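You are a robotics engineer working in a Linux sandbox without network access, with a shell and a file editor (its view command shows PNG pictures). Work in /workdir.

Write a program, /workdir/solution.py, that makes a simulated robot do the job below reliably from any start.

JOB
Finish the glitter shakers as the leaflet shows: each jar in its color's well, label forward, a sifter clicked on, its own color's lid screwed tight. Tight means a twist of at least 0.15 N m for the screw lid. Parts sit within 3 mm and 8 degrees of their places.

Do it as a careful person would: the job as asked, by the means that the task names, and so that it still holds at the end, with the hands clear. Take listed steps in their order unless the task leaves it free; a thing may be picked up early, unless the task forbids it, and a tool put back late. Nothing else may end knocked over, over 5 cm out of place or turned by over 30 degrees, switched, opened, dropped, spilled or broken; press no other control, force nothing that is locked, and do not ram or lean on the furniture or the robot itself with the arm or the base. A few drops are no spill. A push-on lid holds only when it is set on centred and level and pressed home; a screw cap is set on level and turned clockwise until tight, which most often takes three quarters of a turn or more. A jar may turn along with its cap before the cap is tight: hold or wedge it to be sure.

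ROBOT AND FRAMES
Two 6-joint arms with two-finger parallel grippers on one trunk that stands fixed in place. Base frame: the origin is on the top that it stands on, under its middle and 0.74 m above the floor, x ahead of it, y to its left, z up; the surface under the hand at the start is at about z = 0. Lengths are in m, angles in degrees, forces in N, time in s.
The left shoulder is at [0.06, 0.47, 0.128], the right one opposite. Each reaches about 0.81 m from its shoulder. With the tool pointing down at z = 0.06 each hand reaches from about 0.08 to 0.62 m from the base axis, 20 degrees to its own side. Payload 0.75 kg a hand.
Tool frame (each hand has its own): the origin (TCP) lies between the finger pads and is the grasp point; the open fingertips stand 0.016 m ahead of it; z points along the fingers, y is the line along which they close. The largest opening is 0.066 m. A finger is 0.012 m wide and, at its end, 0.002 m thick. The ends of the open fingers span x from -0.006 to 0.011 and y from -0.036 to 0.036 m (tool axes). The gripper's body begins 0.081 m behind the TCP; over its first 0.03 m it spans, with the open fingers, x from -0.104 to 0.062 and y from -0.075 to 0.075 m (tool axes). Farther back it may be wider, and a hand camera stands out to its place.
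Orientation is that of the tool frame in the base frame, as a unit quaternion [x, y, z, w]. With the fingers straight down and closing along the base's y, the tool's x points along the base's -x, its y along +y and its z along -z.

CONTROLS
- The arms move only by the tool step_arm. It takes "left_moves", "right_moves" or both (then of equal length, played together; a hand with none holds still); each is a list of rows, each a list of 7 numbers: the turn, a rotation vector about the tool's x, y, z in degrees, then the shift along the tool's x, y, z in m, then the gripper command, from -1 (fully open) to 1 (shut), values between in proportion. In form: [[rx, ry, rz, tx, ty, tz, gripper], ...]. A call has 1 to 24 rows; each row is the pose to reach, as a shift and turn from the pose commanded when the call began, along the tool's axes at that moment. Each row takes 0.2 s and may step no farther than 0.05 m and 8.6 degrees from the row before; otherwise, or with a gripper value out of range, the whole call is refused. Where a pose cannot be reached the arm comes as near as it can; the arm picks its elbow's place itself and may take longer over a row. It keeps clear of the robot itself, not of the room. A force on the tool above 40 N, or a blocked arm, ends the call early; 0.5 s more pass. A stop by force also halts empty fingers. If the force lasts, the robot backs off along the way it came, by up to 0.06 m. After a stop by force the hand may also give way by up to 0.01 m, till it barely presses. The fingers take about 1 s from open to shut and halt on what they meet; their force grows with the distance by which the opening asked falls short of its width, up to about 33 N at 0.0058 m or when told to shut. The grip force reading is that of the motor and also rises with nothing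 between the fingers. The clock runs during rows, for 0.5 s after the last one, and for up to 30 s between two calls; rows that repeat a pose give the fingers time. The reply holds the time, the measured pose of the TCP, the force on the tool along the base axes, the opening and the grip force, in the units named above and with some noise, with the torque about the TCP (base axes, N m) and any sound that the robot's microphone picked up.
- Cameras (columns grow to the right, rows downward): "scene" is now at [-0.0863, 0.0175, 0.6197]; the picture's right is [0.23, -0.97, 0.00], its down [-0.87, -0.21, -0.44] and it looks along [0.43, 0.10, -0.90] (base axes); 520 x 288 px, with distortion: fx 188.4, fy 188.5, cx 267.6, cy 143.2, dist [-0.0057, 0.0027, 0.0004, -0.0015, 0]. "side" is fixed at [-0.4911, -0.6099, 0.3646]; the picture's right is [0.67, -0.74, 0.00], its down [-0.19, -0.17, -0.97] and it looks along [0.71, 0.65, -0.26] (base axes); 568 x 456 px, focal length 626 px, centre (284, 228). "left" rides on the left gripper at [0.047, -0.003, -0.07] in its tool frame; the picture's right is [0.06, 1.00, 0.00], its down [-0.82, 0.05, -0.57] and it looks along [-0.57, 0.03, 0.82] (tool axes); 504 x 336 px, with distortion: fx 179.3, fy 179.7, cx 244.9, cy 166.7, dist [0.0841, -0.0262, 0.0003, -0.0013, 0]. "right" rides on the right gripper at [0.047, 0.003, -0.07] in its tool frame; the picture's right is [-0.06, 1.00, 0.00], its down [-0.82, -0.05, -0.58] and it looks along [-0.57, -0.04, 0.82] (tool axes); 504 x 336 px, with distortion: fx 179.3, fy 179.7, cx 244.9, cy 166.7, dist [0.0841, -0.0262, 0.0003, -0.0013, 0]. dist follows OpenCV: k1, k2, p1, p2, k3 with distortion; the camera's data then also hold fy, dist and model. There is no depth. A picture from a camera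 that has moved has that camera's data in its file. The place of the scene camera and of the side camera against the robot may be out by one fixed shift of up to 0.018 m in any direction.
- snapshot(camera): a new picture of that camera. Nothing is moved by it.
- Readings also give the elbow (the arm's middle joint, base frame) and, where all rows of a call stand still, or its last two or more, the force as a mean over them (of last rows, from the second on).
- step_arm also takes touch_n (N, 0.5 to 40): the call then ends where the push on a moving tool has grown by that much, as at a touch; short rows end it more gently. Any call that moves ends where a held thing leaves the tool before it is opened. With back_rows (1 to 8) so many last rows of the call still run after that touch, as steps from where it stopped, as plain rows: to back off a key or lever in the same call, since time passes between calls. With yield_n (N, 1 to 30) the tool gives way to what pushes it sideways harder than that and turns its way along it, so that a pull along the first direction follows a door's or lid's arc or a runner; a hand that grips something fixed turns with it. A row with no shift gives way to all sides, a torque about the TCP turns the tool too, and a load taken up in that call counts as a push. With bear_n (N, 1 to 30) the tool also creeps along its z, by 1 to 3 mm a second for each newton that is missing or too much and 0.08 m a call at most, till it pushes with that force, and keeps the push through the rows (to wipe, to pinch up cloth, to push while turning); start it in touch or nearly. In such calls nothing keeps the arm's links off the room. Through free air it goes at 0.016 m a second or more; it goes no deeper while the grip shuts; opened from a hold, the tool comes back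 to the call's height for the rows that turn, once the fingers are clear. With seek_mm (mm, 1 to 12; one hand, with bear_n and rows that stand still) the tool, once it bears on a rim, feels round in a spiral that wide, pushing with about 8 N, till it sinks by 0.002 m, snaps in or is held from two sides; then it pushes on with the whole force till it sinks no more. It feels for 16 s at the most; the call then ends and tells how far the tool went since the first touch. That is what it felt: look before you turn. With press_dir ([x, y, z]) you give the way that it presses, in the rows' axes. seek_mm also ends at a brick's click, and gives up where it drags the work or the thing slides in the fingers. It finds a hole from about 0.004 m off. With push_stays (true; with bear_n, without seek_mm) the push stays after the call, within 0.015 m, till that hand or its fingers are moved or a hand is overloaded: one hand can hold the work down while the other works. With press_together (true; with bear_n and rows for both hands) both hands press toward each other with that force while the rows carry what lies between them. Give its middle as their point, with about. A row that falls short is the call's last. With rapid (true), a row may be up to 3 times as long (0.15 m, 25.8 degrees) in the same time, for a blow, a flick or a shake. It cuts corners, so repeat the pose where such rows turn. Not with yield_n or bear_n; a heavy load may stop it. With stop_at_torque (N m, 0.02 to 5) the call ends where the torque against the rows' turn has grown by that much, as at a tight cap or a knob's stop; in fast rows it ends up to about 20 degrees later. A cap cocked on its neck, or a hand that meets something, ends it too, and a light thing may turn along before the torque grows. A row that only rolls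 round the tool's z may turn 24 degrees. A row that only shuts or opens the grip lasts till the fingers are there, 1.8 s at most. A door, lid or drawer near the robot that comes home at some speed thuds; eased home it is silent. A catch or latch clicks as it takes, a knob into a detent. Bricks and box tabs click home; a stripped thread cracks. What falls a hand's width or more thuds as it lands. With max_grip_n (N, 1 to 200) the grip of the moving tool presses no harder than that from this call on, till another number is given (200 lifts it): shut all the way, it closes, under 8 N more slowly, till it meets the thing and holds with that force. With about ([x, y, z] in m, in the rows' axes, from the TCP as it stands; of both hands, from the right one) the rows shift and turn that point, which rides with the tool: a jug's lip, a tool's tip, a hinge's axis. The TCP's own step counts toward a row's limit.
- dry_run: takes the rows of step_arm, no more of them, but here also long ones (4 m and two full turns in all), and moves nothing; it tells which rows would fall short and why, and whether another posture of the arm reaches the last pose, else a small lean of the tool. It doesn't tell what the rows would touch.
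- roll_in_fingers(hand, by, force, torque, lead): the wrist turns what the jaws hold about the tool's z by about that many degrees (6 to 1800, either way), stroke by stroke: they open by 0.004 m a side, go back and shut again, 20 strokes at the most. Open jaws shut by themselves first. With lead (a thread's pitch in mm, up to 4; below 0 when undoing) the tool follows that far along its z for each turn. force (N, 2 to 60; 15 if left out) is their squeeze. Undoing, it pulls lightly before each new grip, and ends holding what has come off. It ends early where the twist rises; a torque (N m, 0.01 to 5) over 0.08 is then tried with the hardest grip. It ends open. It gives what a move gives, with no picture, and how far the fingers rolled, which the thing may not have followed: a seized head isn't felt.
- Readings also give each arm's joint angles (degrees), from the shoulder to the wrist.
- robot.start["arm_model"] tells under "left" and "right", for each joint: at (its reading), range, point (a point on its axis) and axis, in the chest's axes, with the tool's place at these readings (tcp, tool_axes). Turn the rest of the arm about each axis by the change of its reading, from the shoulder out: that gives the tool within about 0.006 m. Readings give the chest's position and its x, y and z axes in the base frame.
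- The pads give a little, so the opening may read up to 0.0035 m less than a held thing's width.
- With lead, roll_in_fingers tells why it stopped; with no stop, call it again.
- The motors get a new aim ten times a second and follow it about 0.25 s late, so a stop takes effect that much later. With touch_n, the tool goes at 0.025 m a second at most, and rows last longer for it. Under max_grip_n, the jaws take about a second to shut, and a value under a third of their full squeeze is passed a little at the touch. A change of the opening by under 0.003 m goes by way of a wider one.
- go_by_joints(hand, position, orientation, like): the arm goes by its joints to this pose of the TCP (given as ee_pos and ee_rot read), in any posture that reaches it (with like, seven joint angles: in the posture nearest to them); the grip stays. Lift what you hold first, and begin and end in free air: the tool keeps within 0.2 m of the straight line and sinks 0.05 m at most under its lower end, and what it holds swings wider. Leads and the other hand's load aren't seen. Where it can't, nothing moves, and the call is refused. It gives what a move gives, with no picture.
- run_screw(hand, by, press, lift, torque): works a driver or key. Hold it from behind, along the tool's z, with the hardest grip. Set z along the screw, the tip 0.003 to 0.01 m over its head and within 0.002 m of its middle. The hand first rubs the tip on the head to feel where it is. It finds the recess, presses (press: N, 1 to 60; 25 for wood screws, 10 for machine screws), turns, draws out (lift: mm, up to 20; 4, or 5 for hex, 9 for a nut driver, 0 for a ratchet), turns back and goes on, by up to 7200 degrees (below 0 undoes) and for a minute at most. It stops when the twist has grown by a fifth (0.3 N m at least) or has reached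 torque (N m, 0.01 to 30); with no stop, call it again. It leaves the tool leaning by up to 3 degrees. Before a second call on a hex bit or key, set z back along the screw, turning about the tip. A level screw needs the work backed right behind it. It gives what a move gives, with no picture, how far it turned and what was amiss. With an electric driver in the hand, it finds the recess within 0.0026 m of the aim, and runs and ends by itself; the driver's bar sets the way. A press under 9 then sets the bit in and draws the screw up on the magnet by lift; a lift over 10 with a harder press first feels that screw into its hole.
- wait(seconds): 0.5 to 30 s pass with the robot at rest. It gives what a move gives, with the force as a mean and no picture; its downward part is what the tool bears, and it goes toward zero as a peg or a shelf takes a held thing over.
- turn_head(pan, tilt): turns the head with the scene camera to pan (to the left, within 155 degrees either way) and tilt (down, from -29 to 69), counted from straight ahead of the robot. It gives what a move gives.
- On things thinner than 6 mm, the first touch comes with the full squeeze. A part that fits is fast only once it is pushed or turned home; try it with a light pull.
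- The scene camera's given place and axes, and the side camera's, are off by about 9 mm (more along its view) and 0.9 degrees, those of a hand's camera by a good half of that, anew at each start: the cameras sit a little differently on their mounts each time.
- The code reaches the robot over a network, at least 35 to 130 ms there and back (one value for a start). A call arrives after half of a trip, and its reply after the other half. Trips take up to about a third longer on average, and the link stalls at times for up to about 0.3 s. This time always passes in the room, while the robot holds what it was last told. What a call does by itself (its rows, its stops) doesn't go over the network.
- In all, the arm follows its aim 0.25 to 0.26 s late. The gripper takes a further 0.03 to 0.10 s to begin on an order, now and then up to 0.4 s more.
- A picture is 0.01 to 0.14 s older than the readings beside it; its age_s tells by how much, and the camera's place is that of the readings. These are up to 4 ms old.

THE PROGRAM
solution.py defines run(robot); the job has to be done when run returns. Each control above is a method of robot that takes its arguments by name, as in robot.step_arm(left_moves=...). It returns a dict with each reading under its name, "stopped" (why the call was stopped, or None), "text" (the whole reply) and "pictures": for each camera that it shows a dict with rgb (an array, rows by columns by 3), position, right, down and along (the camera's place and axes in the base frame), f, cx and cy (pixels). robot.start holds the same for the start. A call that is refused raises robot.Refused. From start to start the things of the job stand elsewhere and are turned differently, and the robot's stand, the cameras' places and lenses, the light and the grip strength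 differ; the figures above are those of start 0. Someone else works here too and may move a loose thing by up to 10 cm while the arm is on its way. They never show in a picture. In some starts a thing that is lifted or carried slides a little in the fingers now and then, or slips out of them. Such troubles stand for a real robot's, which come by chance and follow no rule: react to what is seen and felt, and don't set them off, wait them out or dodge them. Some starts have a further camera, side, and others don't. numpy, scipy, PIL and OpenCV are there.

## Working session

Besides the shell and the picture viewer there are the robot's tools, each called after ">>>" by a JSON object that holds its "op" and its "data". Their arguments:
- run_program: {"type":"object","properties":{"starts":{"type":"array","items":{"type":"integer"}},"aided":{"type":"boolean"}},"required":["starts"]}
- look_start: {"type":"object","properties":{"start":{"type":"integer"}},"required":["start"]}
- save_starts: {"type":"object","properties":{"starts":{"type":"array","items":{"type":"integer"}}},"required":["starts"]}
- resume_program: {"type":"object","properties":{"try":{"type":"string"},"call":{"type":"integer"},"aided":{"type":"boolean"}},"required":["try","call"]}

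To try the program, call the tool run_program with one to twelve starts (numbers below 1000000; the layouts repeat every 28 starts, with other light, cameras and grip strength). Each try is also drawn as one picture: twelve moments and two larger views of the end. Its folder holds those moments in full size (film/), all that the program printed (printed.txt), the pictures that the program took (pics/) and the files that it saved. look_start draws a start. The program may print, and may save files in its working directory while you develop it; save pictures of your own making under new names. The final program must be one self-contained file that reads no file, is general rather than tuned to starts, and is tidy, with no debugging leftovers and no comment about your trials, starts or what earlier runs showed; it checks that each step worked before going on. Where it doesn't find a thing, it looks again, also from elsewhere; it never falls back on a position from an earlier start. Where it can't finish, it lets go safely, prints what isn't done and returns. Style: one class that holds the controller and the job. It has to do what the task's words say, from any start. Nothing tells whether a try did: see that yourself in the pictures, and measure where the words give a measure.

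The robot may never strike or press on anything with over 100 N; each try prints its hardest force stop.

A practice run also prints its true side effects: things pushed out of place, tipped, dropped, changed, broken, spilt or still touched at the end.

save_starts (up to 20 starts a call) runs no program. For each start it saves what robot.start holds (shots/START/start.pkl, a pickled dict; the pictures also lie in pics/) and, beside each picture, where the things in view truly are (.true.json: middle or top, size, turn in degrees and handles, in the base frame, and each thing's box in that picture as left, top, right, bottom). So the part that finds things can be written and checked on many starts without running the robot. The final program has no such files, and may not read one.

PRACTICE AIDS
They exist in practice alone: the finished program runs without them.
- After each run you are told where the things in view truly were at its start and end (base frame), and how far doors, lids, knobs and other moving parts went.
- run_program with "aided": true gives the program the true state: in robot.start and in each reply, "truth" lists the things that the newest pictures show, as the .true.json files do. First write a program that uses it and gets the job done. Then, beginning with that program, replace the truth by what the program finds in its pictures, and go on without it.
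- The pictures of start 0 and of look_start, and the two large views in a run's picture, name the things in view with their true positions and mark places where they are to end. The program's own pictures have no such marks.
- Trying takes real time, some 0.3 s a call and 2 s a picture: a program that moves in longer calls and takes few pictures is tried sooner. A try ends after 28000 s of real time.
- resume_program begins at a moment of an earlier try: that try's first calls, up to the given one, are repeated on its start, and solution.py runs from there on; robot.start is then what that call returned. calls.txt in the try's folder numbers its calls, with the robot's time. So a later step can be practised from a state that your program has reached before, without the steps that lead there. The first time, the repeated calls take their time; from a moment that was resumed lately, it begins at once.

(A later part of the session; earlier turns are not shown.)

```bash
cd /workdir && cat parts/p4_core.py
```

```text
# ---------------------------------------------------------------------------------------------


class Trouble(Exception):
    """A step didn't work out."""


class ShakerJob:
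    """The controller of the two arms and the job that they do."""

    def __init__(self, robot):
        self.robot = robot
        self.state = robot.start
        self.sounds = ""
        self.errors = np.zeros(40)
        self.marks, self.sightings, self.things, self.heaps = [], [], [], []
        self.caddy = None
        self.last_seen = None
        self.working = None
        self.arms = {}
        for hand in HANDS:
            place, axes = self.read_pose(hand)
            camera = make_view(hand, robot.start["pictures"][hand])
            self.arms[hand] = Record(
                mount=(axes.T @ (camera.place - place), axes.T @ camera.axes), aim=None, way=np.zeros(6),
                trim=np.zeros((2, 6)), grip=-1.0, load=None, hold=None, fingers_known=False)

    # -- What the robot reads, and what that means in truth ------------------------------------

    def call(self, control, **arguments):
        try:
            reply = getattr(self.robot, control)(**arguments)
        except self.robot.Refused as refusal:
            raise Trouble(f"{control} was refused: {refusal}") from refusal
        if "left_ee_pos" in reply:
            self.state = reply
            self.sounds += "".join(row for row in reply["text"].splitlines() if row.startswith("heard"))
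        return reply

    def read_pose(self, hand):
        return np.array(self.state[hand + "_ee_pos"]), Rotation.from_quat(self.state[hand + "_ee_rot"]).as_matrix()

    def read_joints(self, hand):
        place, axes = self.read_pose(hand)
        return inverse(place - SHOULDER[hand], axes)

    def gap(self, hand):
        return self.state[hand + "_finger_gap"]

    def true_arm(self, hand, joints):
        """As forward, but in the base frame and with the arm's errors allowed for."""
        errors = self.errors[ERRORS_OF[hand]]
        place, axes, points, lines = forward(joints + joint_errors(joints, errors))
        base = SHOULDER[hand] + errors[8:11]
        return place + base, axes, points + base, lines

    def pose(self, hand):
        return self.true_arm(hand, self.read_joints(hand))[:2]

    def load_pose(self, hand):
        (place, axes), hold = self.pose(hand), self.arms[hand].hold
        return place + axes @ hold[0], axes @ hold[1]

    def joints_for(self, hand, place, axes):
        """What the joints read when the tool truly has that pose."""
        errors = self.errors[ERRORS_OF[hand]]
        joints = inverse(place - SHOULDER[hand] - errors[8:11], axes)
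        return joints - joint_errors(joints, errors)

    def camera_on(self, hand, place, axes):
        errors, mount = self.errors[ERRORS_OF[hand]], self.arms[hand].mount
        return place + apply(axes, mount[0] + errors[11:14]), axes @ rotation(errors[14:17]) @ mount[1]

    def camera_of(self, name, reading):
        """A camera's true pose, and how it shifts and turns with each of its errors."""
        if name == "scene":
            errors = self.errors[ERRORS_OF[name]]
            place, axes = reading
            return place + axes @ errors[:3], axes @ rotation(errors[3:]), np.kron(np.eye(2), axes)
        tool_place, tool, points, lines = self.true_arm(name, reading)
        place, axes = self.camera_on(name, tool_place, tool)
        joints = np.vstack([np.cross(lines, place - points).T, lines.T])
        return place, axes, np.c_[joints, joints[:, 1:3] * levers(reading), np.eye(6)[:, :3], np.kron(np.eye(2), tool)]

    # -- The model of the table ----------------------------------------------------------------

    def add_thing(self, kind, place, yaw, tip=UPRIGHT, colour=None, half=None):
        thing = Record(kind=kind, colour=colour, half=half, seat=None, home=False, label=np.zeros(4), spoilt=[])
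        self.things.append(thing)
        self.set_place(thing, place, yaw, tip)
        return thing

    def set_place(self, thing, place, yaw, tip=UPRIGHT, doubt=0.02):
        """A thing rests somewhere anew: earlier sightings of it go on serving the calibration only."""
        thing.place, thing.yaw, thing.tip = np.array(place, float), yaw, tip
        thing.mark = len(self.marks)
        doubts = [doubt, doubt, 0.002, 0.2] if thing.kind in KINDS else [doubt, doubt, 0.0002, 10 * doubt]
        self.marks.append(Record(guess=np.r_[place, yaw], value=np.r_[place, yaw], tip=tip, doubt=np.array(doubts)))

    def loosen(self, thing, doubt):
        """A thing may have shifted by about that much."""
        self.set_place(thing, thing.place, thing.yaw, thing.tip, doubt)

    def forget(self, part):
        self.last_seen = part.place
        self.things = [thing for thing in self.things if thing is not part]

    def of_kind(self, *kinds):
        return [thing for thing in self.things if thing.kind in kinds]

    def resting_things(self, but=()):
        left_out = [*but, *(arm.load for arm in self.arms.values())]
        return [thing for thing in self.things if not any(thing is other for other in left_out)]

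    def obstacles(self, but=()):
        return [body for thing in self.resting_things(but) for body in solids_of(thing)] + self.heaps + robot_solids()

    def floor_under(self, spot):
        """The point of the table, a tray or the caddy's top under a spot."""
        spot = spot * [1, 1, 0]
        under = [thing.kind for thing in self.of_kind("tray", "caddy") if distance_to([footprint(thing)], spot) < 0]
        return spot + UP * (CADDY[2] if "caddy" in under else TRAY_FLOOR if under else 0)

    def seated(self, kind, index):
        return next((thing for thing in self.of_kind(kind) if thing.seat == index), None)

    def seat_of(self, kind, index):
        """Where a part's foot is when it is home in or over that well."""
        if kind == "jar":
            return self.caddy.place + axes_of(self.caddy) @ well_offset(index) + UP * WELL_FLOOR
        return self.seated("jar", index).place * [1, 1, 0] + UP * (WELL_FLOOR + SEAT_HEIGHT[kind])

    # -- Sightings and calibration -------------------------------------------------------------

    def picture(self, name):
        view = make_view(name, self.call("snapshot", camera=name)["pictures"][name])
        view.reading = view.place, view.axes
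        if name in HANDS:
            mount = self.arms[name].mount
            tool = view.axes @ mount[1].T
            view.reading = inverse(view.place - tool @ mount[0] - SHOULDER[name], tool)
            view.gap = self.gap(name)
        view.screens = [body for hand in HANDS for body in self.arm_solids(hand, hand != name)]
        self.aim_views([view])
        return view

    def aim_views(self, views):
        """Give views their cameras' poses as they are now known."""
        for view in views:
            view.place, view.axes, _ = self.camera_of(view.name, view.reading)
            if view.name in HANDS:
                view.tool = self.true_arm(view.name, view.reading)[:2]
                mask_fingers(view, view.tool, view.gap, 3 if self.arms[view.name].fingers_known else 14)

    def arm_solids(self, hand, whole):
        """What a hand carries, and the whole arm too if asked."""
        place, axes, points, _ = self.true_arm(hand, self.read_joints(hand))
        bodies = [rod(points[1], points[2], 0.045), rod(points[2], points[4], 0.04),
                  solid(place + axes @ [-0.02, 0, -0.16], axes, [0.085, 0.075, 0.08]),
                  solid(place + axes @ [0, 0, -0.032], axes, [0.022, 0.068, 0.05])] if whole else []
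        load = self.arms[hand].load
        return bodies + (part_solids(load.kind, *self.load_pose(hand), 0.001) if load else [])

    def screens(self, view, but=()):
        """What may hide a thing in that view."""
        return self.obstacles([*but, *self.of_kind("tray")]) + view.screens

    def visible_outline(self, view, thing, but=()):
        """The part of a thing's outline that this view should show, and what share of it that is."""
        axes = axes_of(thing)
        edges = outline(thing, (view.place - thing.place) @ axes)
        points, pixels, _ = drawn(view, edges, thing.place, axes)
        seen = in_picture(view, pixels)
        if seen.any():
            seen &= ~hidden(view.place, points + UP * 0.0005, self.screens(view, [thing, *but]))
        return edges[seen], seen.mean()

    def fit(self, view, thing, reach):
        """A thing's outline fitted within reach of where it is expected, if enough of it is in view."""
        edges, share = self.visible_outline(view, thing)
        if share < (0.4 if thing.kind in KINDS else 0.12) or len(edges) < 14:
            return None
        axes = axes_of(thing)
        tilt = (0.2 if thing.kind in KINDS else 1) * DEG
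        return fit_outline(view, edges, best_place(view, edges, thing.place, axes, reach), axes,
                           [0.005, 0.005, 0.003, tilt, tilt, 6 * DEG])

    def sight(self, view, thing, reach=0.004):
        fit = self.fit(view, thing, reach)
        if fit and fit.share > 0.6:
            self.keep_sighting(view, thing.mark, fit)

    def sight_all(self, views, things, reach=0.004):
        for view in views:
            for thing in things:
                if view.name == "scene" or sharpness(view, thing.place + UP * 0.02):
                    self.sight(view, thing, reach)
        self.adjust()
        self.aim_views(views)

    def keep_sighting(self, view, mark, fit):
        """Store a fit in its camera's frame, as rows of a least squares problem."""
        values, vectors = np.linalg.eigh(fit.weights + 1e-6 * np.eye(6))
        root = np.sqrt(np.maximum(values, 1e-6))
        rows, aims = (vectors * root).T, vectors.T @ fit.pull / root
        slack = np.r_[[0.0002 + 0.002 * norm(fit.place - view.place)] * 3, [0.15 * DEG] * 3]
        soften = np.linalg.inv(np.linalg.cholesky(np.eye(6) + (rows * slack**2) @ rows.T))
        self.sightings.append(Record(
            name=view.name, reading=view.reading, mark=mark, place=(fit.place - view.place) @ view.axes,
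            axes=view.axes.T @ fit.axes, rows=soften @ rows @ np.kron(np.eye(2), view.axes), aims=soften @ aims))

    def adjust(self, rounds=2):
        """Find the robot's errors and the things' places that agree best with all sightings."""
        doubt = np.concatenate([ARM_DOUBT, ARM_DOUBT, SCENE_DOUBT] + [mark.doubt for mark in self.marks])
        for _ in range(rounds):
            off = np.concatenate([self.errors] + [mark.value - mark.guess for mark in self.marks])
            matrix, pull = np.diag(1 / doubt**2), -off / doubt**2
            cameras = {}
            for seen in self.sightings:
                if id(seen.reading) not in cameras:
                    cameras[id(seen.reading)] = self.camera_of(seen.name, seen.reading)
                columns, slopes, miss = self.sighting_terms(seen, *cameras[id(seen.reading)])
                weight = 1 / (1 + miss @ miss / 25)
                matrix[np.ix_(columns, columns)] += weight * slopes.T @ slopes
                pull[columns] -= weight * slopes.T @ miss
            step = np.linalg.solve(matrix, pull)
            self.errors += step[:40]
            for mark, change in zip(self.marks, step[40:].reshape(-1, 4)):
                mark.value += change
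        for thing in self.things:
            value = self.marks[thing.mark].value
            thing.place, thing.yaw = value[:3].copy(), value[3]

    def sighting_terms(self, seen, eye, camera, effects):
        """The unknowns that a sighting bears on, its slopes against them and its present misfit."""
        columns = np.arange(40)[ERRORS_OF[seen.name]]
        if seen.mark is None:
            place, axes = self.true_arm(seen.name, seen.reading)[:2]
            columns, effects, own = columns[11:], effects[:, 11:], np.zeros((6, 0))
        else:
            mark = self.marks[seen.mark]
            place, axes = mark.value[:3], upright(mark.value[3], mark.tip)
            columns, own = np.r_[columns, 40 + 4 * seen.mark + np.arange(4)], np.eye(6)[:, [0, 1, 2, 5]]
        slopes = np.c_[-np.vstack([effects[:3] + np.cross(effects[3:].T, place - eye).T, effects[3:]]), own]
        twist = cv2.Rodrigues(camera.T @ axes @ seen.axes.T)[0][:, 0]
        miss = seen.rows @ np.r_[(place - eye) @ camera - seen.place, twist] - seen.aims
        return columns, seen.rows @ np.kron(np.eye(2), camera.T) @ slopes, miss

    def sight_fingers(self, hand, views):
        """Tie a hand's camera to its fingertips: they stay dark while the background changes."""
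        view = Record(**vars(views[-1]))
        view.smooth = np.max([other.smooth for other in views], axis=0)
        view.smooth = np.minimum(view.smooth, np.percentile(view.smooth[:100], 10))
        view.clear = np.ones_like(view.clear)
        edges = finger_outline(view.gap)
        fit = fit_outline(view, edges, *view.tool, [0.005] * 3 + [0.7 * DEG] * 3, (16, 12, 8, 5, 3, 2, 1.5, 1.5))
        if fit.share > 0.8:
            self.keep_sighting(view, None, fit)
            self.arms[hand].fingers_known = True

    # -- Driving the arms ----------------------------------------------------------------------

    def lag(self, hand, joints, way):
        """How far a joint's aim has to lead it when it last moved that way: sag and friction."""
        shoulder, elbow = levers(joints)
        sag = np.array([0, -0.05 - 1.25 * shoulder, -0.45 * elbow, 0, 0, 0])
        friction = np.array([0.16, 0.28 + 0.65 * shoulder, 0.36, 0.12, 0.15, 0.15])
        back, forth = self.arms[hand].trim
        return (sag + friction * way) * DEG + back * (1 - way) / 2 + forth * (1 + way) / 2

    def lead(self, hand, joints, aim, wanted):
        """Where the joints will be and what to aim them at, on the way to the wanted angles."""
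        arm = self.arms[hand]
        turns_back = (wanted - joints) * arm.way < 0
        moves = np.abs(wanted - joints) > np.where(turns_back, [0.05, 0.12, 0.08, 0.12, 0.12, 0.4], 0.04) * DEG
        arm.way = np.where(moves, np.sign(wanted - joints), arm.way)
        return np.where(moves, wanted, joints), np.where(moves, wanted + self.lag(hand, wanted, arm.way), aim)

    def command(self, hand, aim, control, /, **arguments):
        """A call that leaves an arm with that aim, unless it is stopped; the load has to stay in hand."""
        arm = self.arms[hand]
        reply = self.call(control, **arguments)
        arm.aim = None if reply["stopped"] or "out of reach" in reply["text"] else aim
        if arm.load and self.gap(hand) < GRIPPED[arm.load.kind] / 2:
            raise Trouble(f"the {arm.load.kind} slipped out of the fingers")
        if reply["stopped"] and "stop_at_torque" not in arguments:
            raise Trouble(f"the {hand} arm was stopped: {reply['stopped']}")
        return reply

    def send(self, hand, aim):
        place, axes = forward(aim)[:2]
        self.command(hand, aim, "go_by_joints", hand=hand, position=(place + SHOULDER[hand]).tolist(),
                     orientation=Rotation.from_matrix(axes).as_quat().tolist(), like=self.state[hand + "_joint angles"])

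    def relax(self, hand):
        """Aim an arm at where it is, so that it neither presses nor creeps."""
        joints = self.read_joints(hand)
        self.arms[hand].way = np.zeros(6)
        self.send(hand, joints + self.lag(hand, joints, 0))

    def reach(self, hand, place, axes, free=True):
        """A short, exact move. In free air, the joints' lag is learnt from it."""
        arm = self.arms[hand]
        if arm.aim is None:
            self.relax(hand)
        start = self.read_joints(hand)
        wanted, aim = self.lead(hand, start, arm.aim, self.joints_for(hand, place, axes))
        self.send(hand, aim)
        miss = wanted - self.read_joints(hand)
        if free and np.abs(miss).max() < 1.2 * DEG:
            arm.trim += 0.7 * miss * (wanted != start) * (arm.way == np.array([[-1], [1]]))
            arm.trim = np.clip(arm.trim, -0.6 * DEG, 0.6 * DEG)

    def settle(self, hand, place, axes, point=np.zeros(3), within=0.0006):
        """Nudge the tool until a point that rides with it is that close to its goal; height counts for less."""
        for _ in range(5):
            here, frame = self.pose(hand)
            if norm((place + axes @ point - here - frame @ point) * [1, 1, 0.4]) < within:
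                break
            self.reach(hand, place, axes)

    def drive(self, hand, places, axes):
        """Take the tool through these poses, about one a row."""
        arm = self.arms[hand]
        if arm.aim is None:
            self.relax(hand)
        joints, aims = self.read_joints(hand), [arm.aim]
        for wanted in self.joints_for(hand, places, axes):
            joints, goal = self.lead(hand, joints, aims[-1], wanted)
            (here, frame), (there, turned) = forward(aims[-1])[:2], forward(goal)[:2]
            parts = int(max(norm(there - here) / 0.047, norm(rotation_vector(frame.T @ turned)) / (8.1 * DEG))) + 1
            aims += list(np.linspace(aims[-1], goal, parts + 1)[1:])
        for batch in np.array_split(aims[1:], -(-len(aims) // 24)):
            if arm.aim is None:
                raise Trouble(f"the {hand} arm fell short on its way")
            (start, frame), (ends, frames) = forward(arm.aim)[:2], forward(batch)[:2]
            rows = np.c_[rotation_vector(frame.T @ frames) / DEG, (ends - start) @ frame, np.full(len(batch), arm.grip)]
            self.command(hand, batch[-1], "step_arm", **{hand + "_moves": rows.tolist()})

    def glide(self, hand, place, axes, step=0.035):
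        self.drive(hand, *route(self.pose(hand), (place, axes), SHOULDER[hand], step))

    def rise(self, hand, height):
        """Lift the hand straight up, as far as it reaches."""
        place, axes = self.pose(hand)
        self.glide(hand, *self.raised(hand, place, axes, place[2] + height), 0.015)

    def set_gap(self, hand, gap):
        arm = self.arms[hand]
        arm.grip = float(np.clip(1 - 2 * gap / OPEN, -1, 1))
        self.command(hand, arm.aim, "step_arm", **{hand + "_moves": [[0.0] * 6 + [arm.grip]]})
```

```bash
cd /workdir && cat parts/p5_plan.py; cat dev/exp3.py; cat dev/exp4.py; cat dev/rec.py dev/build.py dev/replay.py dev/calview.py dev/aid.py dev/pics.py
```

```text
    # -- Planning ------------------------------------------------------------------------------

    def within_reach(self, hand, places, axes):
        joints = self.joints_for(hand, places, axes)
        return ((joints > JOINT_LOW) & (joints < JOINT_HIGH)).all(-1)

    def clearance(self, hand, places, axes, gap, but=(), load=None):
        """The room left round the hand, its forearm and a load (kind, hold) at each pose; -1 if out of reach."""
        balls = hand_balls(gap)
        if load:
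            carried, (place, frame) = part_balls(load[0]), load[1]
            balls = np.vstack([balls, np.c_[carried[:, :3] @ frame.T + place, carried[:, 3]]])
        points = places[..., None, :] + balls[:, :3] @ transposed(axes)
        solids = self.obstacles(but) + robot_solids()
        room = (distance_to(solids, points) - balls[:, 3]).min(-1)
        bulk = balls[:, 2] < -0.04
        room = np.minimum(room, (points[..., bulk, 2] - balls[bulk, 3]).min(-1))
        elbow = self.true_arm(hand, self.joints_for(hand, places, axes))[2]
        forearm = np.stack([elbow[..., 2, :] * share + elbow[..., 4, :] * (1 - share) for share in (0.2, 0.4, 0.6)], -2)
        room = np.minimum(room, distance_to(robot_solids()[:2], forearm).min(-1) - 0.04)
        return np.where(self.within_reach(hand, places, axes), room, -1)

    def load_of(self, hand):
        arm = self.arms[hand]
        return arm.load and (arm.load.kind, arm.hold)

    def raised(self, hand, place, axes, height, radius=1.0):
        """That pose, at least that high, and drawn in to a radius round the shoulder and into reach."""
        out = (place - SHOULDER[hand]) * [1, 1, 0]
        radii = np.maximum(min(norm(out), radius), 0.2 if height > place[2] + 0.08 else 0) - np.arange(30) * 0.004
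        places = SHOULDER[hand] * [1, 1, 0] + out / norm(out) * radii[:, None] + UP * max(place[2], height)
        return places[np.argmax(self.within_reach(hand, places, axes))], axes

    def find_way(self, hand, start, goal):
        """Of a few ways over the things, the lowest that leaves room; and by how much it falls short."""
        best = None
        for radius in (1.0, 0.42, 0.3):
            for height in (0, 0.09, 0.13, 0.17, 0.2, 0.24, 0.3):
                stops = [start, self.raised(hand, *start, height), self.raised(hand, *start, height, radius),
                         self.raised(hand, *goal, height, radius), self.raised(hand, *goal, height), goal]
                legs = [route(a, b, SHOULDER[hand], 0.012) for a, b in zip(stops, stops[1:])]
                places = np.vstack([start[0][None]] + [leg[0] for leg in legs])
                axes = np.vstack([start[1][None]] + [leg[1] for leg in legs])
                room = self.clearance(hand, places, axes, self.gap(hand), load=self.load_of(hand))
                swept = np.r_[0, np.cumsum(norm(np.diff(places * [1, 1, 0], axis=0))
                                           + 0.05 * norm(np.diff(axes[:, :, 0], axis=0)))]
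                needed = np.minimum(room[0] + 0.25 * swept, room[-1] + 0.25 * (swept[-1] - swept))
                lack = (np.minimum(needed - 0.002, 0.022) - room).max()
                if best is None or lack < best[1]:
                    best = stops, lack, room.min()
                if lack <= 0:
                    return best
        return best

    def travel(self, hand, place, axes):
        """Take the tool to a pose by a way that keeps it and its load clear of everything."""
        stops, lack, room = self.find_way(hand, self.pose(hand), (place, axes))
        if lack > 0.002 and room < 0.004:
            raise Trouble(f"the {hand} hand finds no clear way")
        places, frames = [], []
        for a, b in zip(stops, stops[1:]):
            if norm(a[0] - b[0]) + norm(a[1] - b[1]).max() > 1e-4:
                leg = route(a, b, SHOULDER[hand], 0.035)
                places += [*leg[0], b[0]]
                frames += [*leg[1], b[1]]
        if places and self.drive(hand, np.array(places[:-1]), np.array(frames[:-1]))["stopped"]:
            raise Trouble(f"the {hand} arm was stopped on its way")

    def park(self, hand):
        """Swing an arm out to its own side, clear of the work and of the head camera's view."""
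        aside = SIDE[hand] * 70 * DEG
        self.travel(hand, SHOULDER[hand] * [1, 1, 0] + heading(aside) * 0.3 + UP * 0.25, downward(aside))

    def column(self, hand, places, axes, rises, gap, but, load=None):
        """The least room on the way straight up from each of these poses."""
        ways = places[..., None, :] + np.array(rises)[:, None] * UP
        return self.clearance(hand, ways, np.repeat(axes[..., None, :, :], len(rises), -3), gap, but, load).min(-1)

    def comfort(self, hand, places, axes):
        """A small bonus for poses with the wrist near its middle and the arm neither folded nor stretched."""
        joints = self.joints_for(hand, places, axes)
        radius = norm((places - SHOULDER[hand])[..., :2])
        return -0.001 * (joints[..., 5] / np.pi) ** 2 - 0.02 * np.maximum(np.abs(radius - 0.36) - 0.14, 0)

    def grips(self, hand, part, pitches=(0,)):
        """The ways in which a hand can take a part, best first."""
        turns = np.arange(4) * np.pi / 2 if part.kind == "jar" else np.arange(24) * np.pi / 12
        found = []
        for pitch in pitches:
            holds = [hold_for(part.kind, angle, pitch * DEG) for angle in turns]
            places, axes = map(np.array, zip(*[tool_for(hold, part.place, part.yaw) for hold in holds]))
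            if not self.within_reach(hand, places, axes).any():
                continue
            for spare in (0.018, 0.008):
                gap = WIDTH[part.kind] + spare
                room = self.column(hand, places, axes, [0, 0.01, 0.025, HOVER[part.kind]], gap, [part])
                merit = (np.minimum(room, 0.008) + 0.3 * spare + self.comfort(hand, places, axes)
                         - 0.0001 * abs(pitch))
                found += [Record(hand=hand, hold=hold, gap=gap, merit=m)
                          for hold, m, r in zip(holds, merit, room) if r > 0.0005]
        return sorted(found, key=lambda grip: -grip.merit)

    def seat_of(self, kind, index):
        """Where a part's foot is when it is home in or over that well."""
        if kind == "jar":
            return self.caddy.place + turn(2, self.caddy.yaw) @ well_offset(index) + UP * WELL_FLOOR
        jar = self.seated("jar", index)
        return (jar.place if jar else self.seat_of("jar", index)) + UP * SEAT_HEIGHT[kind]

    def seated(self, kind, index):
        return next((thing for thing in self.things if thing.kind == kind and thing.seat == index), None)

    def fitting(self, hand, part, hold, index):
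        """The best yaw for a part so held to be put home at that well, and its merit (below 0 if none)."""
        yaws = np.array([self.caddy.yaw]) + (0 if part.kind == "jar" else np.arange(24) * np.pi / 12)
        seat = self.seat_of(part.kind, index)
        places, axes = map(np.array, zip(*[tool_for(hold, seat, yaw) for yaw in yaws]))
        stack = [part] + [thing for thing in self.things if thing.seat == index]
        rises = [0, 0.02, 0.05] if part.kind == "jar" else [0, 0.03]
        room = self.column(hand, places, axes, rises, WIDTH[part.kind] + 0.009, stack)
        merit = np.where(room > 0.001, 0.01 + np.minimum(room, 0.012) + self.comfort(hand, places, axes), -1)
        return yaws[merit.argmax()], merit.max()

    def direct_grip(self, part, index):
        """The best grip with which one hand can both take a part and put it home, if there is one."""
        best, most = None, -0.5
        for hand in HANDS:
            for grip in self.grips(hand, part)[:8 if part.kind == "jar" else 1]:
                merit = grip.merit + self.fitting(hand, part, grip.hold, index)[1]
                if merit > most:
                    best, most = grip, merit
        return best

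    def stopover(self, hand, part, hold, index):
        """A free spot and yaw at which to stand a part so held, for a hand to take it home from there."""
        upright = [hold_for(part.kind, k * np.pi / 2, 0) for k in range(4)]
        takers = [taker for taker in HANDS if any(self.fitting(taker, part, each, index)[1] > 0 for each in upright)]
        spots = np.stack(np.meshgrid(np.arange(0.06, 0.5, 0.015), np.arange(-0.3, 0.3, 0.015), [0.0]), -1).reshape(-1, 3)
        trays = [solid(thing.place, turn(2, thing.yaw), [*thing.half, 0.02]) for thing in self.things
                 if thing.kind == "tray"]
        free = distance_to(self.obstacles([part]) + robot_solids() + trays, spots + UP * 0.005)
        ways = {name: norm((spots - SHOULDER[name])[:, :2]) for name in HANDS}
        merit = np.minimum(free, 0.07) - 0.05 * norm(spots - part.place)
        merit -= 0.5 * np.maximum(ways[hand] - 0.49, 0)
        merit -= 0.5 * np.min([np.maximum(ways[taker] - 0.49, 0) for taker in takers] or [0], axis=0)
        for spot in spots[np.argsort(-np.where(free > 0.035, merit, -9))[:40]]:
            yaws = np.arange(24) * np.pi / 12
            places, axes = map(np.array, zip(*[tool_for(hold, spot, yaw) for yaw in yaws]))
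            room = self.column(hand, places, axes, [0, 0.02, 0.05], WIDTH[part.kind] + 0.012, [part], (part.kind, hold))
            ranks = np.minimum(room, 0.015) + self.comfort(hand, places, axes)
            if room[ranks.argmax()] < 0.005:
                continue
            before = part.place, part.yaw
            part.place, part.yaw = spot, yaws[ranks.argmax()]
            onward = self.direct_grip(part, index)
            part.place, part.yaw = before
            if onward:
                return spot, yaws[ranks.argmax()]
        return None

    def choose_grip(self, part, index):
        """A grip that takes a part home, or else one that takes it to a stopover."""
        grip = self.direct_grip(part, index)
        if grip:
            return grip
        grips = [grip for hand in HANDS for grip in self.grips(hand, part, (0, 10, 18, 26, -12, -24))[:3]]
        for grip in sorted(grips, key=lambda grip: -grip.merit):
            if self.stopover(grip.hand, part, grip.hold, index):
                return grip
        raise Trouble(f"no hand can get at the {part.kind}")

def short(r):
    t = r['text']; return ' | '.join(l for l in t.split('\n') if not any(k in l for k in ('_ee_', 'wrist_force', '_torque:', 'finger_gap', 'grip_force', 'joint angles', '_elbow', 'chest', 'head pan', 'time:', 'joints allow', 'mean force')))[:400]
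def lookall(J, h, main=None):
    v = J.picture(h); out = []
    for t in J.things:
        if t.kind in ('tray', 'leaflet') or any(t is a.load for a in J.arms.values()): continue
        if t.seat is not None and t.kind != 'lid' and J.seated({'jar': 'sifter', 'sifter': 'lid'}[t.kind], t.seat): continue
        if J.arms[h].load is not None and t is not main: continue
        f = J.sight(v, t, 8 if t is main else 4)
        if f is not None and t is main: out.append('%s%s %.2f %s' % (t.kind[0], (t.colour or '')[:2], f.share, (f.place - t.place) * 1000))
    before = main.place.copy()
    J.adjust(); J.aim_view(v)
    print('  look', len(J.robot.log), out, 'moved', (main.place - before) * 1000)
    return v
def foot(J, h):
    p, a = J.pose(h); return p + a @ J.arms[h].hold[0]
def rep(J, h, tag, r, ref):
    print('   %s #%d foot-ref %s F %s T %s gap %.1f gf %.0f %s' % (tag, len(J.robot.log), (foot(J, h) - ref) * 1000, np.array(r[h + '_wrist_force']), np.array(r[h + '_torque']), r[h + '_finger_gap'] * 1000, r[h + '_grip_force'], short(r)))
def take(J, g, part):
    h = g.hand; arm = J.arms[h]
    J.set_gap(h, g.gap)
    p, a = tool_for(g.hold, part.place, part.yaw)
    J.travel(h, p + UP * HOVER[part.kind], a)
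    lookall(J, h, part)
    p, a = tool_for(g.hold, part.place, part.yaw)
    J.glide(h, p + UP * HOVER[part.kind] * .7, a)
    J.glide(h, p, a, 0.015); J.settle(h, p, a, 0.001)
    J.picture(h)
    arm.hold = g.hold
    rep(J, h, 'at', J.state, part.place)
    r = J.set_gap(h, 0); rep(J, h, 'shut', r, part.place)
    p1, a1 = J.pose(h); hp = a1.T @ (part.place - p1); hp[1] = 0
    arm.hold = (hp, g.hold[1]); arm.load = part
    r = J.glide(h, p + UP * 0.03, a, 0.015); rep(J, h, 'lift', r, part.place)
    if r['stopped'] or J.gap(h) < 0.02: raise Trouble('lost')
    J.picture(h)
def release(J, h, part, place, yaw, seat=None):
    arm = J.arms[h]
    r = J.set_gap(h, WIDTH[part.kind] + 0.009); rep(J, h, 'open', r, place)
    arm.load = None; part.seat = seat; J.set_place(part, place, yaw, 0.003)
    if seat is not None: J.marks[part.mark].doubt[2] = 0.002
    p, a = J.pose(h)
    J.glide(h, *J.raised(h, p, a, p[2] + HOVER[part.kind]), 0.015)
    lookall(J, h, part)
    t = truth_near(J, part.kind, place); c = truth_near(J, 'caddy', J.caddy.place)
    print('   truth', t, '| caddy', c['centre'], c['yaw'])
def stand(J, h, part, spot, yaw):
    p, a = tool_for(J.arms[h].hold, spot, yaw)
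    J.travel(h, p + UP * 0.03, a)
    r = J.glide(h, p - UP * 0.001, a, 0.01); rep(J, h, 'stand', r, spot)
    release(J, h, part, foot(J, h) * [1, 1, 0], yaw)
def insert(J, h, part, i, yaw):
    arm = J.arms[h]
    p, a = tool_for(arm.hold, J.seat_of('jar', i), J.caddy.yaw)
    J.travel(h, p + UP * 0.043, a)
    lookall(J, h, J.caddy)
    if J.gap(h) < 0.02: raise Trouble('lost')
    seat = J.seat_of('jar', i); p, a = tool_for(arm.hold, seat, J.caddy.yaw)
    J.glide(h, p + UP * 0.034, a); J.settle(h, p + UP * 0.034, a, point=arm.hold[0])
    rep(J, h, 'hover', J.state, seat); J.picture(h)
    for z in (0.02, 0.008, 0.002, -0.001):
        r = J.glide(h, p + UP * z, a, 0.005, free=False); rep(J, h, 'in %.0f' % (z * 1000), r, seat)
        if foot(J, h)[2] - seat[2] - z > 0.006: break
    release(J, h, part, seat, J.caddy.yaw, i)
def over(J, h, part, i, yaw):
    arm = J.arms[h]; under = J.seated('sifter' if part.kind == 'lid' else 'jar', i)
    top = lambda: under.place + UP * HEIGHT[under.kind]
    p, a = tool_for(arm.hold, top(), yaw)
    J.travel(h, *J.raised(h, p + UP * 0.025 - a[:, 0] * 0.035, a, 0))
    lookall(J, h, under)
    if J.gap(h) < 0.02: raise Trouble('lost')
    p, a = tool_for(arm.hold, top(), yaw)
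    off = (i if part.kind == 'sifter' else 3 - i) * 0.001 * a[:, int(J.caddy.place[0] * 1000) % 2]; p = p + off; print('   offset', off * 1000)
    J.glide(h, p + UP * 0.015, a, .015); J.glide(h, p + UP * 0.005, a, .01); J.settle(h, p + UP * 0.005, a, point=arm.hold[0])
    rep(J, h, 'hover', J.state, top()); J.picture(h)
    return p, a, top()
def press(J, h, part, i, yaw):
    p, a, top = over(J, h, part, i, yaw)
    f0 = J.state[h + '_wrist_force'][2]
    for z in range(2, 34, 2):
        r = J.glide(h, p - UP * z * .001, a, 0.005, free=False); rep(J, h, 'dn %d' % z, r, top)
        if r['stopped'] or r[h + '_wrist_force'][2] - f0 > 28 or 'click' in r['text']: break
    J.picture(h)
    here = foot(J, h)
    if not r['stopped']: r = J.glide(h, p + UP * (here[2] - top[2]), a, 0.005, free=False); rep(J, h, 'ease', r, top)
    release(J, h, part, np.r_[top[:2], here[2]], yaw, i)
def screw(J, h, part, i, yaw):
    p, a, top = over(J, h, part, i, yaw)
    for z in range(2, 26, 2):
        r = J.glide(h, p - UP * z * .001, a, 0.005, free=False); rep(J, h, 'dn %d' % z, r, top)
        if r['stopped'] or foot(J, h)[2] - top[2] + z * .001 > 0.004: break
    J.picture(h)
    for k in range(2):
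        r = J.call('roll_in_fingers', hand=h, by=720, force=15, torque=0.3, lead=3); rep(J, h, 'roll', r, top)
        print('   t', r['time'], r[h + '_joint angles'], truth_near(J, 'lid', top))
    J.arms[h].aim = None
    release(J, h, part, np.r_[top[:2], foot(J, h)[2]], yaw, i)
def main(J):
    for h in HANDS:
        a = SIDE[h] * 70 * DEG
        J.glide(h, SHOULDER[h] * [1, 1, 0] + heading(a) * 0.3 + UP * 0.25, downward(a))
    J.call('turn_head', pan=0, tilt=62); v = J.picture('scene')
    from_truth(J, J.robot.truth, v)
    for h in HANDS: calib(J, h); J.park(h)
    last = 'left'
    for kind in ('jar', 'sifter', 'lid'):
        for i in range(4):
            if kind != 'jar' and not J.seated('jar' if kind == 'sifter' else 'sifter', i): continue
            P = [t for t in J.things if t.kind == kind and t.seat is None and t.colour in (None, COLOURS[i]) and not hasattr(t, 'bad')]
            if not P: continue
            part = min(P, key=lambda t: norm(t.place - J.seat_of('jar', i)))
            for k in range(4):
                g = J.choose_grip(part, i); h = g.hand
                print('==', kind, i, h, 't', J.state['time'])
                if h != last: J.park(last); last = h
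                try:
                    take(J, g, part)
                    yaw, m = J.fitting(h, part, g.hold, i)
                    if m > 0 and g.hold[1][2, 2] < -.999:
                        {'jar': insert, 'sifter': press, 'lid': screw}[kind](J, h, part, i, yaw); break
                    stand(J, h, part, *J.stopover(h, part, g.hold, i))
                except Trouble as e:
                    print('TROUBLE', e); J.picture(h); J.set_gap(h, 0.05); J.arms[h].load = None; J.park(h); J.picture('scene')
                    T = [t for t in J.robot.truth if NAMES.get(t['name']) == kind and all(norm((np.array(t['centre']) - o.place)[:2]) > 0.012 for o in J.things if o.kind == kind and o is not part)]
                    print('SLIPPED', T)
                    if T: J.set_place(part, [*T[0]['centre'][:2], T[0]['foot_top_z'][0]], T[0]['yaw'] * DEG)
                    if not T or T[0]['tilt'] > 10: part.bad = 1; break
    J.park(last); J.picture('scene')
def run(robot):
    import sys
    so = sys.stdout; sys.stdout = open('out.txt', 'w')
    r = Rec(robot); J = ShakerJob(r)
    try: main(J)
    except Exception: traceback.print_exc(file=so); traceback.print_exc(file=sys.stdout)
    sys.stdout.close(); sys.stdout = so
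    r.save(errors=J.errors)


SWEEP = ((-25, 0.34, 90), (0, 0.34, 90), (25, 0.34, 90), (50, 0.34, 90), (72, 0.34, 90), (76, 0.38, 0), (80, 0.35, -90),
         (55, 0.36, -90), (50, 0.43, 0), (30, 0.36, -90), (22, 0.43, 0), (5, 0.36, -90))
def sweep_pose(h, a, r, rel, z=0.22):
    az = -SIDE[h] * a * DEG
    return SHOULDER[h] * [1, 1, 0] + heading(az) * r + UP * z, downward(az - SIDE[h] * rel * DEG)
def main(J):
    for h in HANDS: J.glide(h, *sweep_pose(h, -70, 0.3, 0, 0.25))
    J.call('turn_head', pan=0, tilt=62); J.picture('scene')
    for h in HANDS:
        for s in SWEEP:
            J.glide(h, *sweep_pose(h, *s)); J.picture(h)
        J.glide(h, *sweep_pose(h, -70, 0.3, 0, 0.25))
    if int(abs(J.robot.start['left_ee_pos'][0]) * 1e4) % 3: return
    h = 'left'; p, a = sweep_pose(h, -10, 0.45, 0, 0.15); J.glide(h, p, a)
    def say(tag): print(tag, '%.1f' % J.state['time'], (J.read_pose(h)[0] - p) * 1000, J.read_joints(h) / DEG)
    Z = [0.] * 6 + [-1.]
    def mv(v, n=1, **k): J.call('step_arm', left_moves=[[0, 0, 0, *v, -1]] * n, **k)
    for k in range(8): mv([0, 0, 0]); say('zero')
    for k in range(3): J.call('wait', seconds=1); say('wait')
    for k in range(4): mv([0, 0, 0], 4); say('zero4')
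    for k in range(12): mv(np.array([.012, .012, 0]) * (-1) ** k); say('alt%d' % (k % 2))
    for k in range(12): mv(np.array([.012, .012, 0]) * (-1) ** k, 5); say('altR%d' % (k % 2))
    for k in range(8): mv(np.array([.012, .012, 0]) * (-1) ** k, 1, touch_n=30); say('altT%d' % (k % 2))
    for k in range(14): mv([-.001, .001, 0]); say('step')
    for k in range(8):
        J.call('go_by_joints', hand=h, position=(p + np.array([.012, .012, 0]) * (k % 2)).tolist(), orientation=Rotation.from_matrix(a).as_quat().tolist(), like=J.state[h + '_joint angles']); say('gbj%d' % (k % 2))
def run(robot):
    import sys
    so = sys.stdout; sys.stdout = open('out.txt', 'w')
    r = Rec(robot); J = ShakerJob(r)
    try: main(J)
    except Exception: traceback.print_exc(file=so); traceback.print_exc(file=sys.stdout)
    sys.stdout.close(); sys.stdout = so
    r.save(errors=J.errors)


import pickle, traceback, time
np.set_printoptions(precision=2, suppress=True, linewidth=200)
class Rec:
    def __init__(s, robot):
        s.r = robot; s.start = robot.start; s.Refused = robot.Refused; s.log = []; s.truth = robot.start.get('truth')
    def __getattr__(s, name):
        def f(**k):
            try: r = getattr(s.r, name)(**k)
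            except s.Refused as e:
                s.log.append((name, k, str(e))); print('REFUSED', len(s.log), name, e); raise
            s.log.append((name, k, {a: b for a, b in r.items() if a != 'pictures'}))
            if r.get('truth'): s.truth = r['truth']
            if r.get('stopped'): print('   #%d stopped:' % len(s.log), r['stopped'])
            return r
        return f
    def save(s, **more):
        st = {a: b for a, b in s.start.items() if a != 'pictures'}
        pickle.dump(dict(start=st, log=s.log, **more), open('log.pkl', 'wb'))
import sys,glob
src=''.join(open(f).read() for f in sorted(glob.glob('/workdir/parts/p*.py')))
open('/workdir/dev/lib.py','w').write(src)
if len(sys.argv)>1:
    i=src.find('\ndef run(robot)')
    if i>0: src=src[:i]
    src+=open('/workdir/dev/rec.py').read()+''.join(open(f).read() for f in sys.argv[1:])
open('/workdir/solution.py','w').write(src)
compile(src,'solution.py','exec')
"""Offline robot that replays a run's log; pictures come from its folder."""
import pickle,glob,json,sys
import numpy as np
from PIL import Image
def load_pic(f):
    d=json.load(open(f[:-4]+'.json')); d['rgb']=np.array(Image.open(f).convert('RGB')); return d
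class Refused(Exception): pass
class Replay:
    Refused=Refused
    def __init__(s,run):
        run=glob.glob(f'/workdir/runs/{run}')[0]; s.run=run
        s.L=pickle.load(open(f'{run}/log.pkl','rb')); s.log=s.L['log']; s.n=0
        fs=[f for f in sorted(glob.glob(f'{run}/pics/*.png'),key=lambda f:int(f.split('/')[-1].split('_')[0])) if '/000_' not in f]
        s.files=dict(zip([n for n,l in enumerate(s.log) if l[0]=='snapshot'],fs))
        s.start=dict(s.L['start']); s.start['pictures']={h:load_pic(f'{run}/pics/000_{h}.png') for h in('left','right','scene')}
    def reply(s,n):
        name,k,r=s.log[n]; r=dict(r)
        if name=='snapshot': r['pictures']={k['camera']:load_pic(s.files[n])}
        return r
    def snapshot(s,camera): return s.reply(s.n)
    def views(s,J,upto=10**9,first=0):
        out=[]
        for n,(name,k,r) in enumerate(s.log[:upto]):
            if isinstance(r,str): continue
            if 'left_ee_pos' in r: J.state=r
            if name=='snapshot' and n>=first: s.n=n; v=J.picture(k['camera']); v.n=n+1; out.append(v)
        return out
    def truth(s):
        T={}
        lay=int(s.run.split('start')[-1])%28
        srcs=[json.load(open(f)) for f in glob.glob(f'/workdir/shots/{lay}/pics/*.true.json')]
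        srcs=[j['things'] if isinstance(j,dict) else j for j in srcs]+[r.get('truth') or [] for _,_,r in s.log[:58] if not isinstance(r,str)]
        for j in srcs:
            for t in j:
                if 'size' in t and not any(k[0]==t['name'] and np.linalg.norm(np.array(k[1])-t['centre'])<.01 for k in T): T[(t['name'],tuple(t['centre']))]=t
        return list(T.values())
"""Calibrated survey views from truth (offline)."""
import sys,time; sys.path.insert(0,'/workdir/dev')
exec(open('/workdir/dev/lib.py').read()); exec(open('/workdir/dev/aid.py').read())
from replay import *
from mont import mont
np.set_printoptions(precision=2, suppress=True, linewidth=200)
def calibrated(s):
    R=Replay(f'009_start{s}'); J=ShakerJob(R); V=R.views(J,59); T=R.truth()
    from_truth(J,T)
    for m in J.marks: m.doubt[:]=[.0006,.0006,.0005,.01]
    for h in HANDS:
        W=[v for v in V if v.name==h]
        W.sort(key=lambda v:-J.visible_outline(v,J.caddy)[1]/norm(v.place-J.caddy.place))
        for v in W[:2]: J.aim_view(v); coarse_turn(J,v); J.adjust(4)
    coarse_turn(J,V[0]); J.adjust(4)
    for reach in(6,3):
        if reach==3: J.sightings=[]
        for v in V:
            J.aim_view(v)
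            for t in J.things:
                if t.kind not in('tray','leaflet') and norm(t.place-v.place)<(.45 if v.name in HANDS else 1): J.sight(v,t,reach)
        J.adjust(4)
        for h in HANDS:
            W=[v for v in V if v.name==h]
            for v in W: J.aim_view(v)
            J.sight_fingers(h,W)
        J.adjust(3)
    for v in V: J.aim_view(v)
    return J,V,T
def overlay(v,pts,im=None,scale=2,col=(255,0,0)):
    if im is None: im=cv2.resize(np.clip(v.rgb*(200/np.percentile(v.rgb,85)),0,255).astype(np.uint8),None,fx=scale,fy=scale,interpolation=cv2.INTER_CUBIC)
    for p in project(v,pts): cv2.circle(im,tuple(((p+.5)*scale-.5).round().astype(int).tolist()),1,col,-1)
    return im

NAMES = {'shaker caddy': 'caddy', 'glitter jar': 'jar', 'sifter': 'sifter', 'screw lid': 'lid', 'shaker leaflet': 'leaflet', 'lid tray': 'tray', 'jar tray': 'tray'}
def colour_at(view, p):
    pts = p + np.vstack([ring(r, 0, 8)[:, :3] for r in (0.003, 0.008, 0.014, 0.02)])
    c = sample(view.smooth, project(view, pts)) + 25
    ab = np.log(c[:, [0, 2]] / c[:, 1:2]); ab = ab[np.argsort(-norm(ab))[:8]].mean(0)
    return norm(ab - np.array([[.4, .15], [0, 0], [-.45, -.2], [.2, .45]])) ** 2
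def from_truth(J, T, view=None):
    for t in T:
        k = NAMES.get(t['name'])
        if not k:
            if 'shirt' in t['name']: J.clutter.append(cylinder(np.array([*t['centre'][:2], 0]), 0.095, 0.07))
            continue
        th = J.add_thing(k, [*t['centre'][:2], t['foot_top_z'][0]], t['yaw'] * DEG)
        if k == 'tray': th.half = np.array(t['size'][:2]) / 2
        if k == 'caddy': J.caddy = th
    if view is not None:
        coarse_turn(J, view); J.adjust(3); J.aim_view(view)
        from scipy.optimize import linear_sum_assignment
        for th in J.things:
            if th.kind in ('sifter', 'lid', 'tray'): J.sight(view, th, 5)
        for m in J.marks: m.doubt[:2] = 0.001
        J.adjust(3); J.aim_view(view)
        for m in J.marks: m.doubt[:2] = 0.02
        for kind in ('jar', 'lid'):
            P = [th for th in J.things if th.kind == kind]
            for i, j in zip(*linear_sum_assignment([colour_at(view, th.place + UP * HEIGHT[kind] * .6) for th in P])): P[i].colour = COLOURS[j]
        print([(t.kind[0], t.colour) for t in J.things if t.colour])
def coarse_turn(J, view):
    edges, _ = J.visible_outline(view, J.caddy)
    a = np.arange(-6, 6.1, 1) * DEG
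    G = np.stack(np.meshgrid(a, a, a), -1).reshape(-1, 3); R = rotation(G)
    places = view.place + apply(R, J.caddy.place - view.place); axes = R @ turn(2, J.caddy.yaw)
    k = agreement(view, edges[::2], places, axes, 1.5).argmax()
    fit = fit_outline(view, edges, places[k], axes[k], [.01] * 3 + [3 * DEG] * 3, (5, 4, 3, 2, 1.5, 1.5))
    J.keep_sighting(view, J.caddy.mark, fit)
def calib(J, h):
    az = bearing(J.caddy.place - SHOULDER[h]); views = []
    for rel, back in ((0, 0.1), (-70, 0.06), (70, 0.06), (0, 0.2)):
        c = J.caddy.place - heading(az) * back
        yaw = az + rel * DEG
        J.travel(h, *J.raised(h, c + UP * 0.2, downward(yaw), 0.2))
        v = J.picture(h); views.append(v)
        if len(views) == 1: coarse_turn(J, v); J.adjust(4); J.aim_view(v)
        for t in J.things:
            if t.kind not in ('tray', 'leaflet'): J.sight(v, t, 6)
        J.adjust(3)
    for v in views: J.aim_view(v)
    f = J.sight_fingers(h, views); J.adjust(3)
    e = J.errors[ERRORS_OF[h]]
    print('calib', h, 'fingers', f.share, e[:8] / DEG, e[8:14] * 1000, e[14:] / DEG)
def truth_near(J, kind, p):
    T = [t for t in J.robot.truth if NAMES.get(t['name']) == kind]
    return min(T, key=lambda t: norm(np.array(t['centre']) - p)) if T else None
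import sys,pickle,glob
sys.path.insert(0,'/workdir/dev')
from mont import *
from PIL import Image
def picmap(run):
    L=pickle.load(open(f'/workdir/runs/{run}/log.pkl','rb'))['log']
    fs=[f for f in sorted(glob.glob(f'/workdir/runs/{run}/pics/*.png'),key=lambda f:int(f.split('/')[-1].split('_')[0])) if '/000_' not in f]
    return dict(zip([n for n,l in enumerate(L,1) if l[0]=='snapshot'],fs))
if __name__=='__main__':
    ims=[];lab=[]
    for a in sys.argv[1:]:
        if '_' in a: run=a; M=picmap(run); continue
        n=max([k for k in M if k<=int(a)] or [min(M)]); ims.append(np.array(Image.open(M[n]).convert('RGB'))); lab.append('%s #%d'%(run,n))
    mont(ims,'/workdir/tmp/a.png',3,labels=lab)
```

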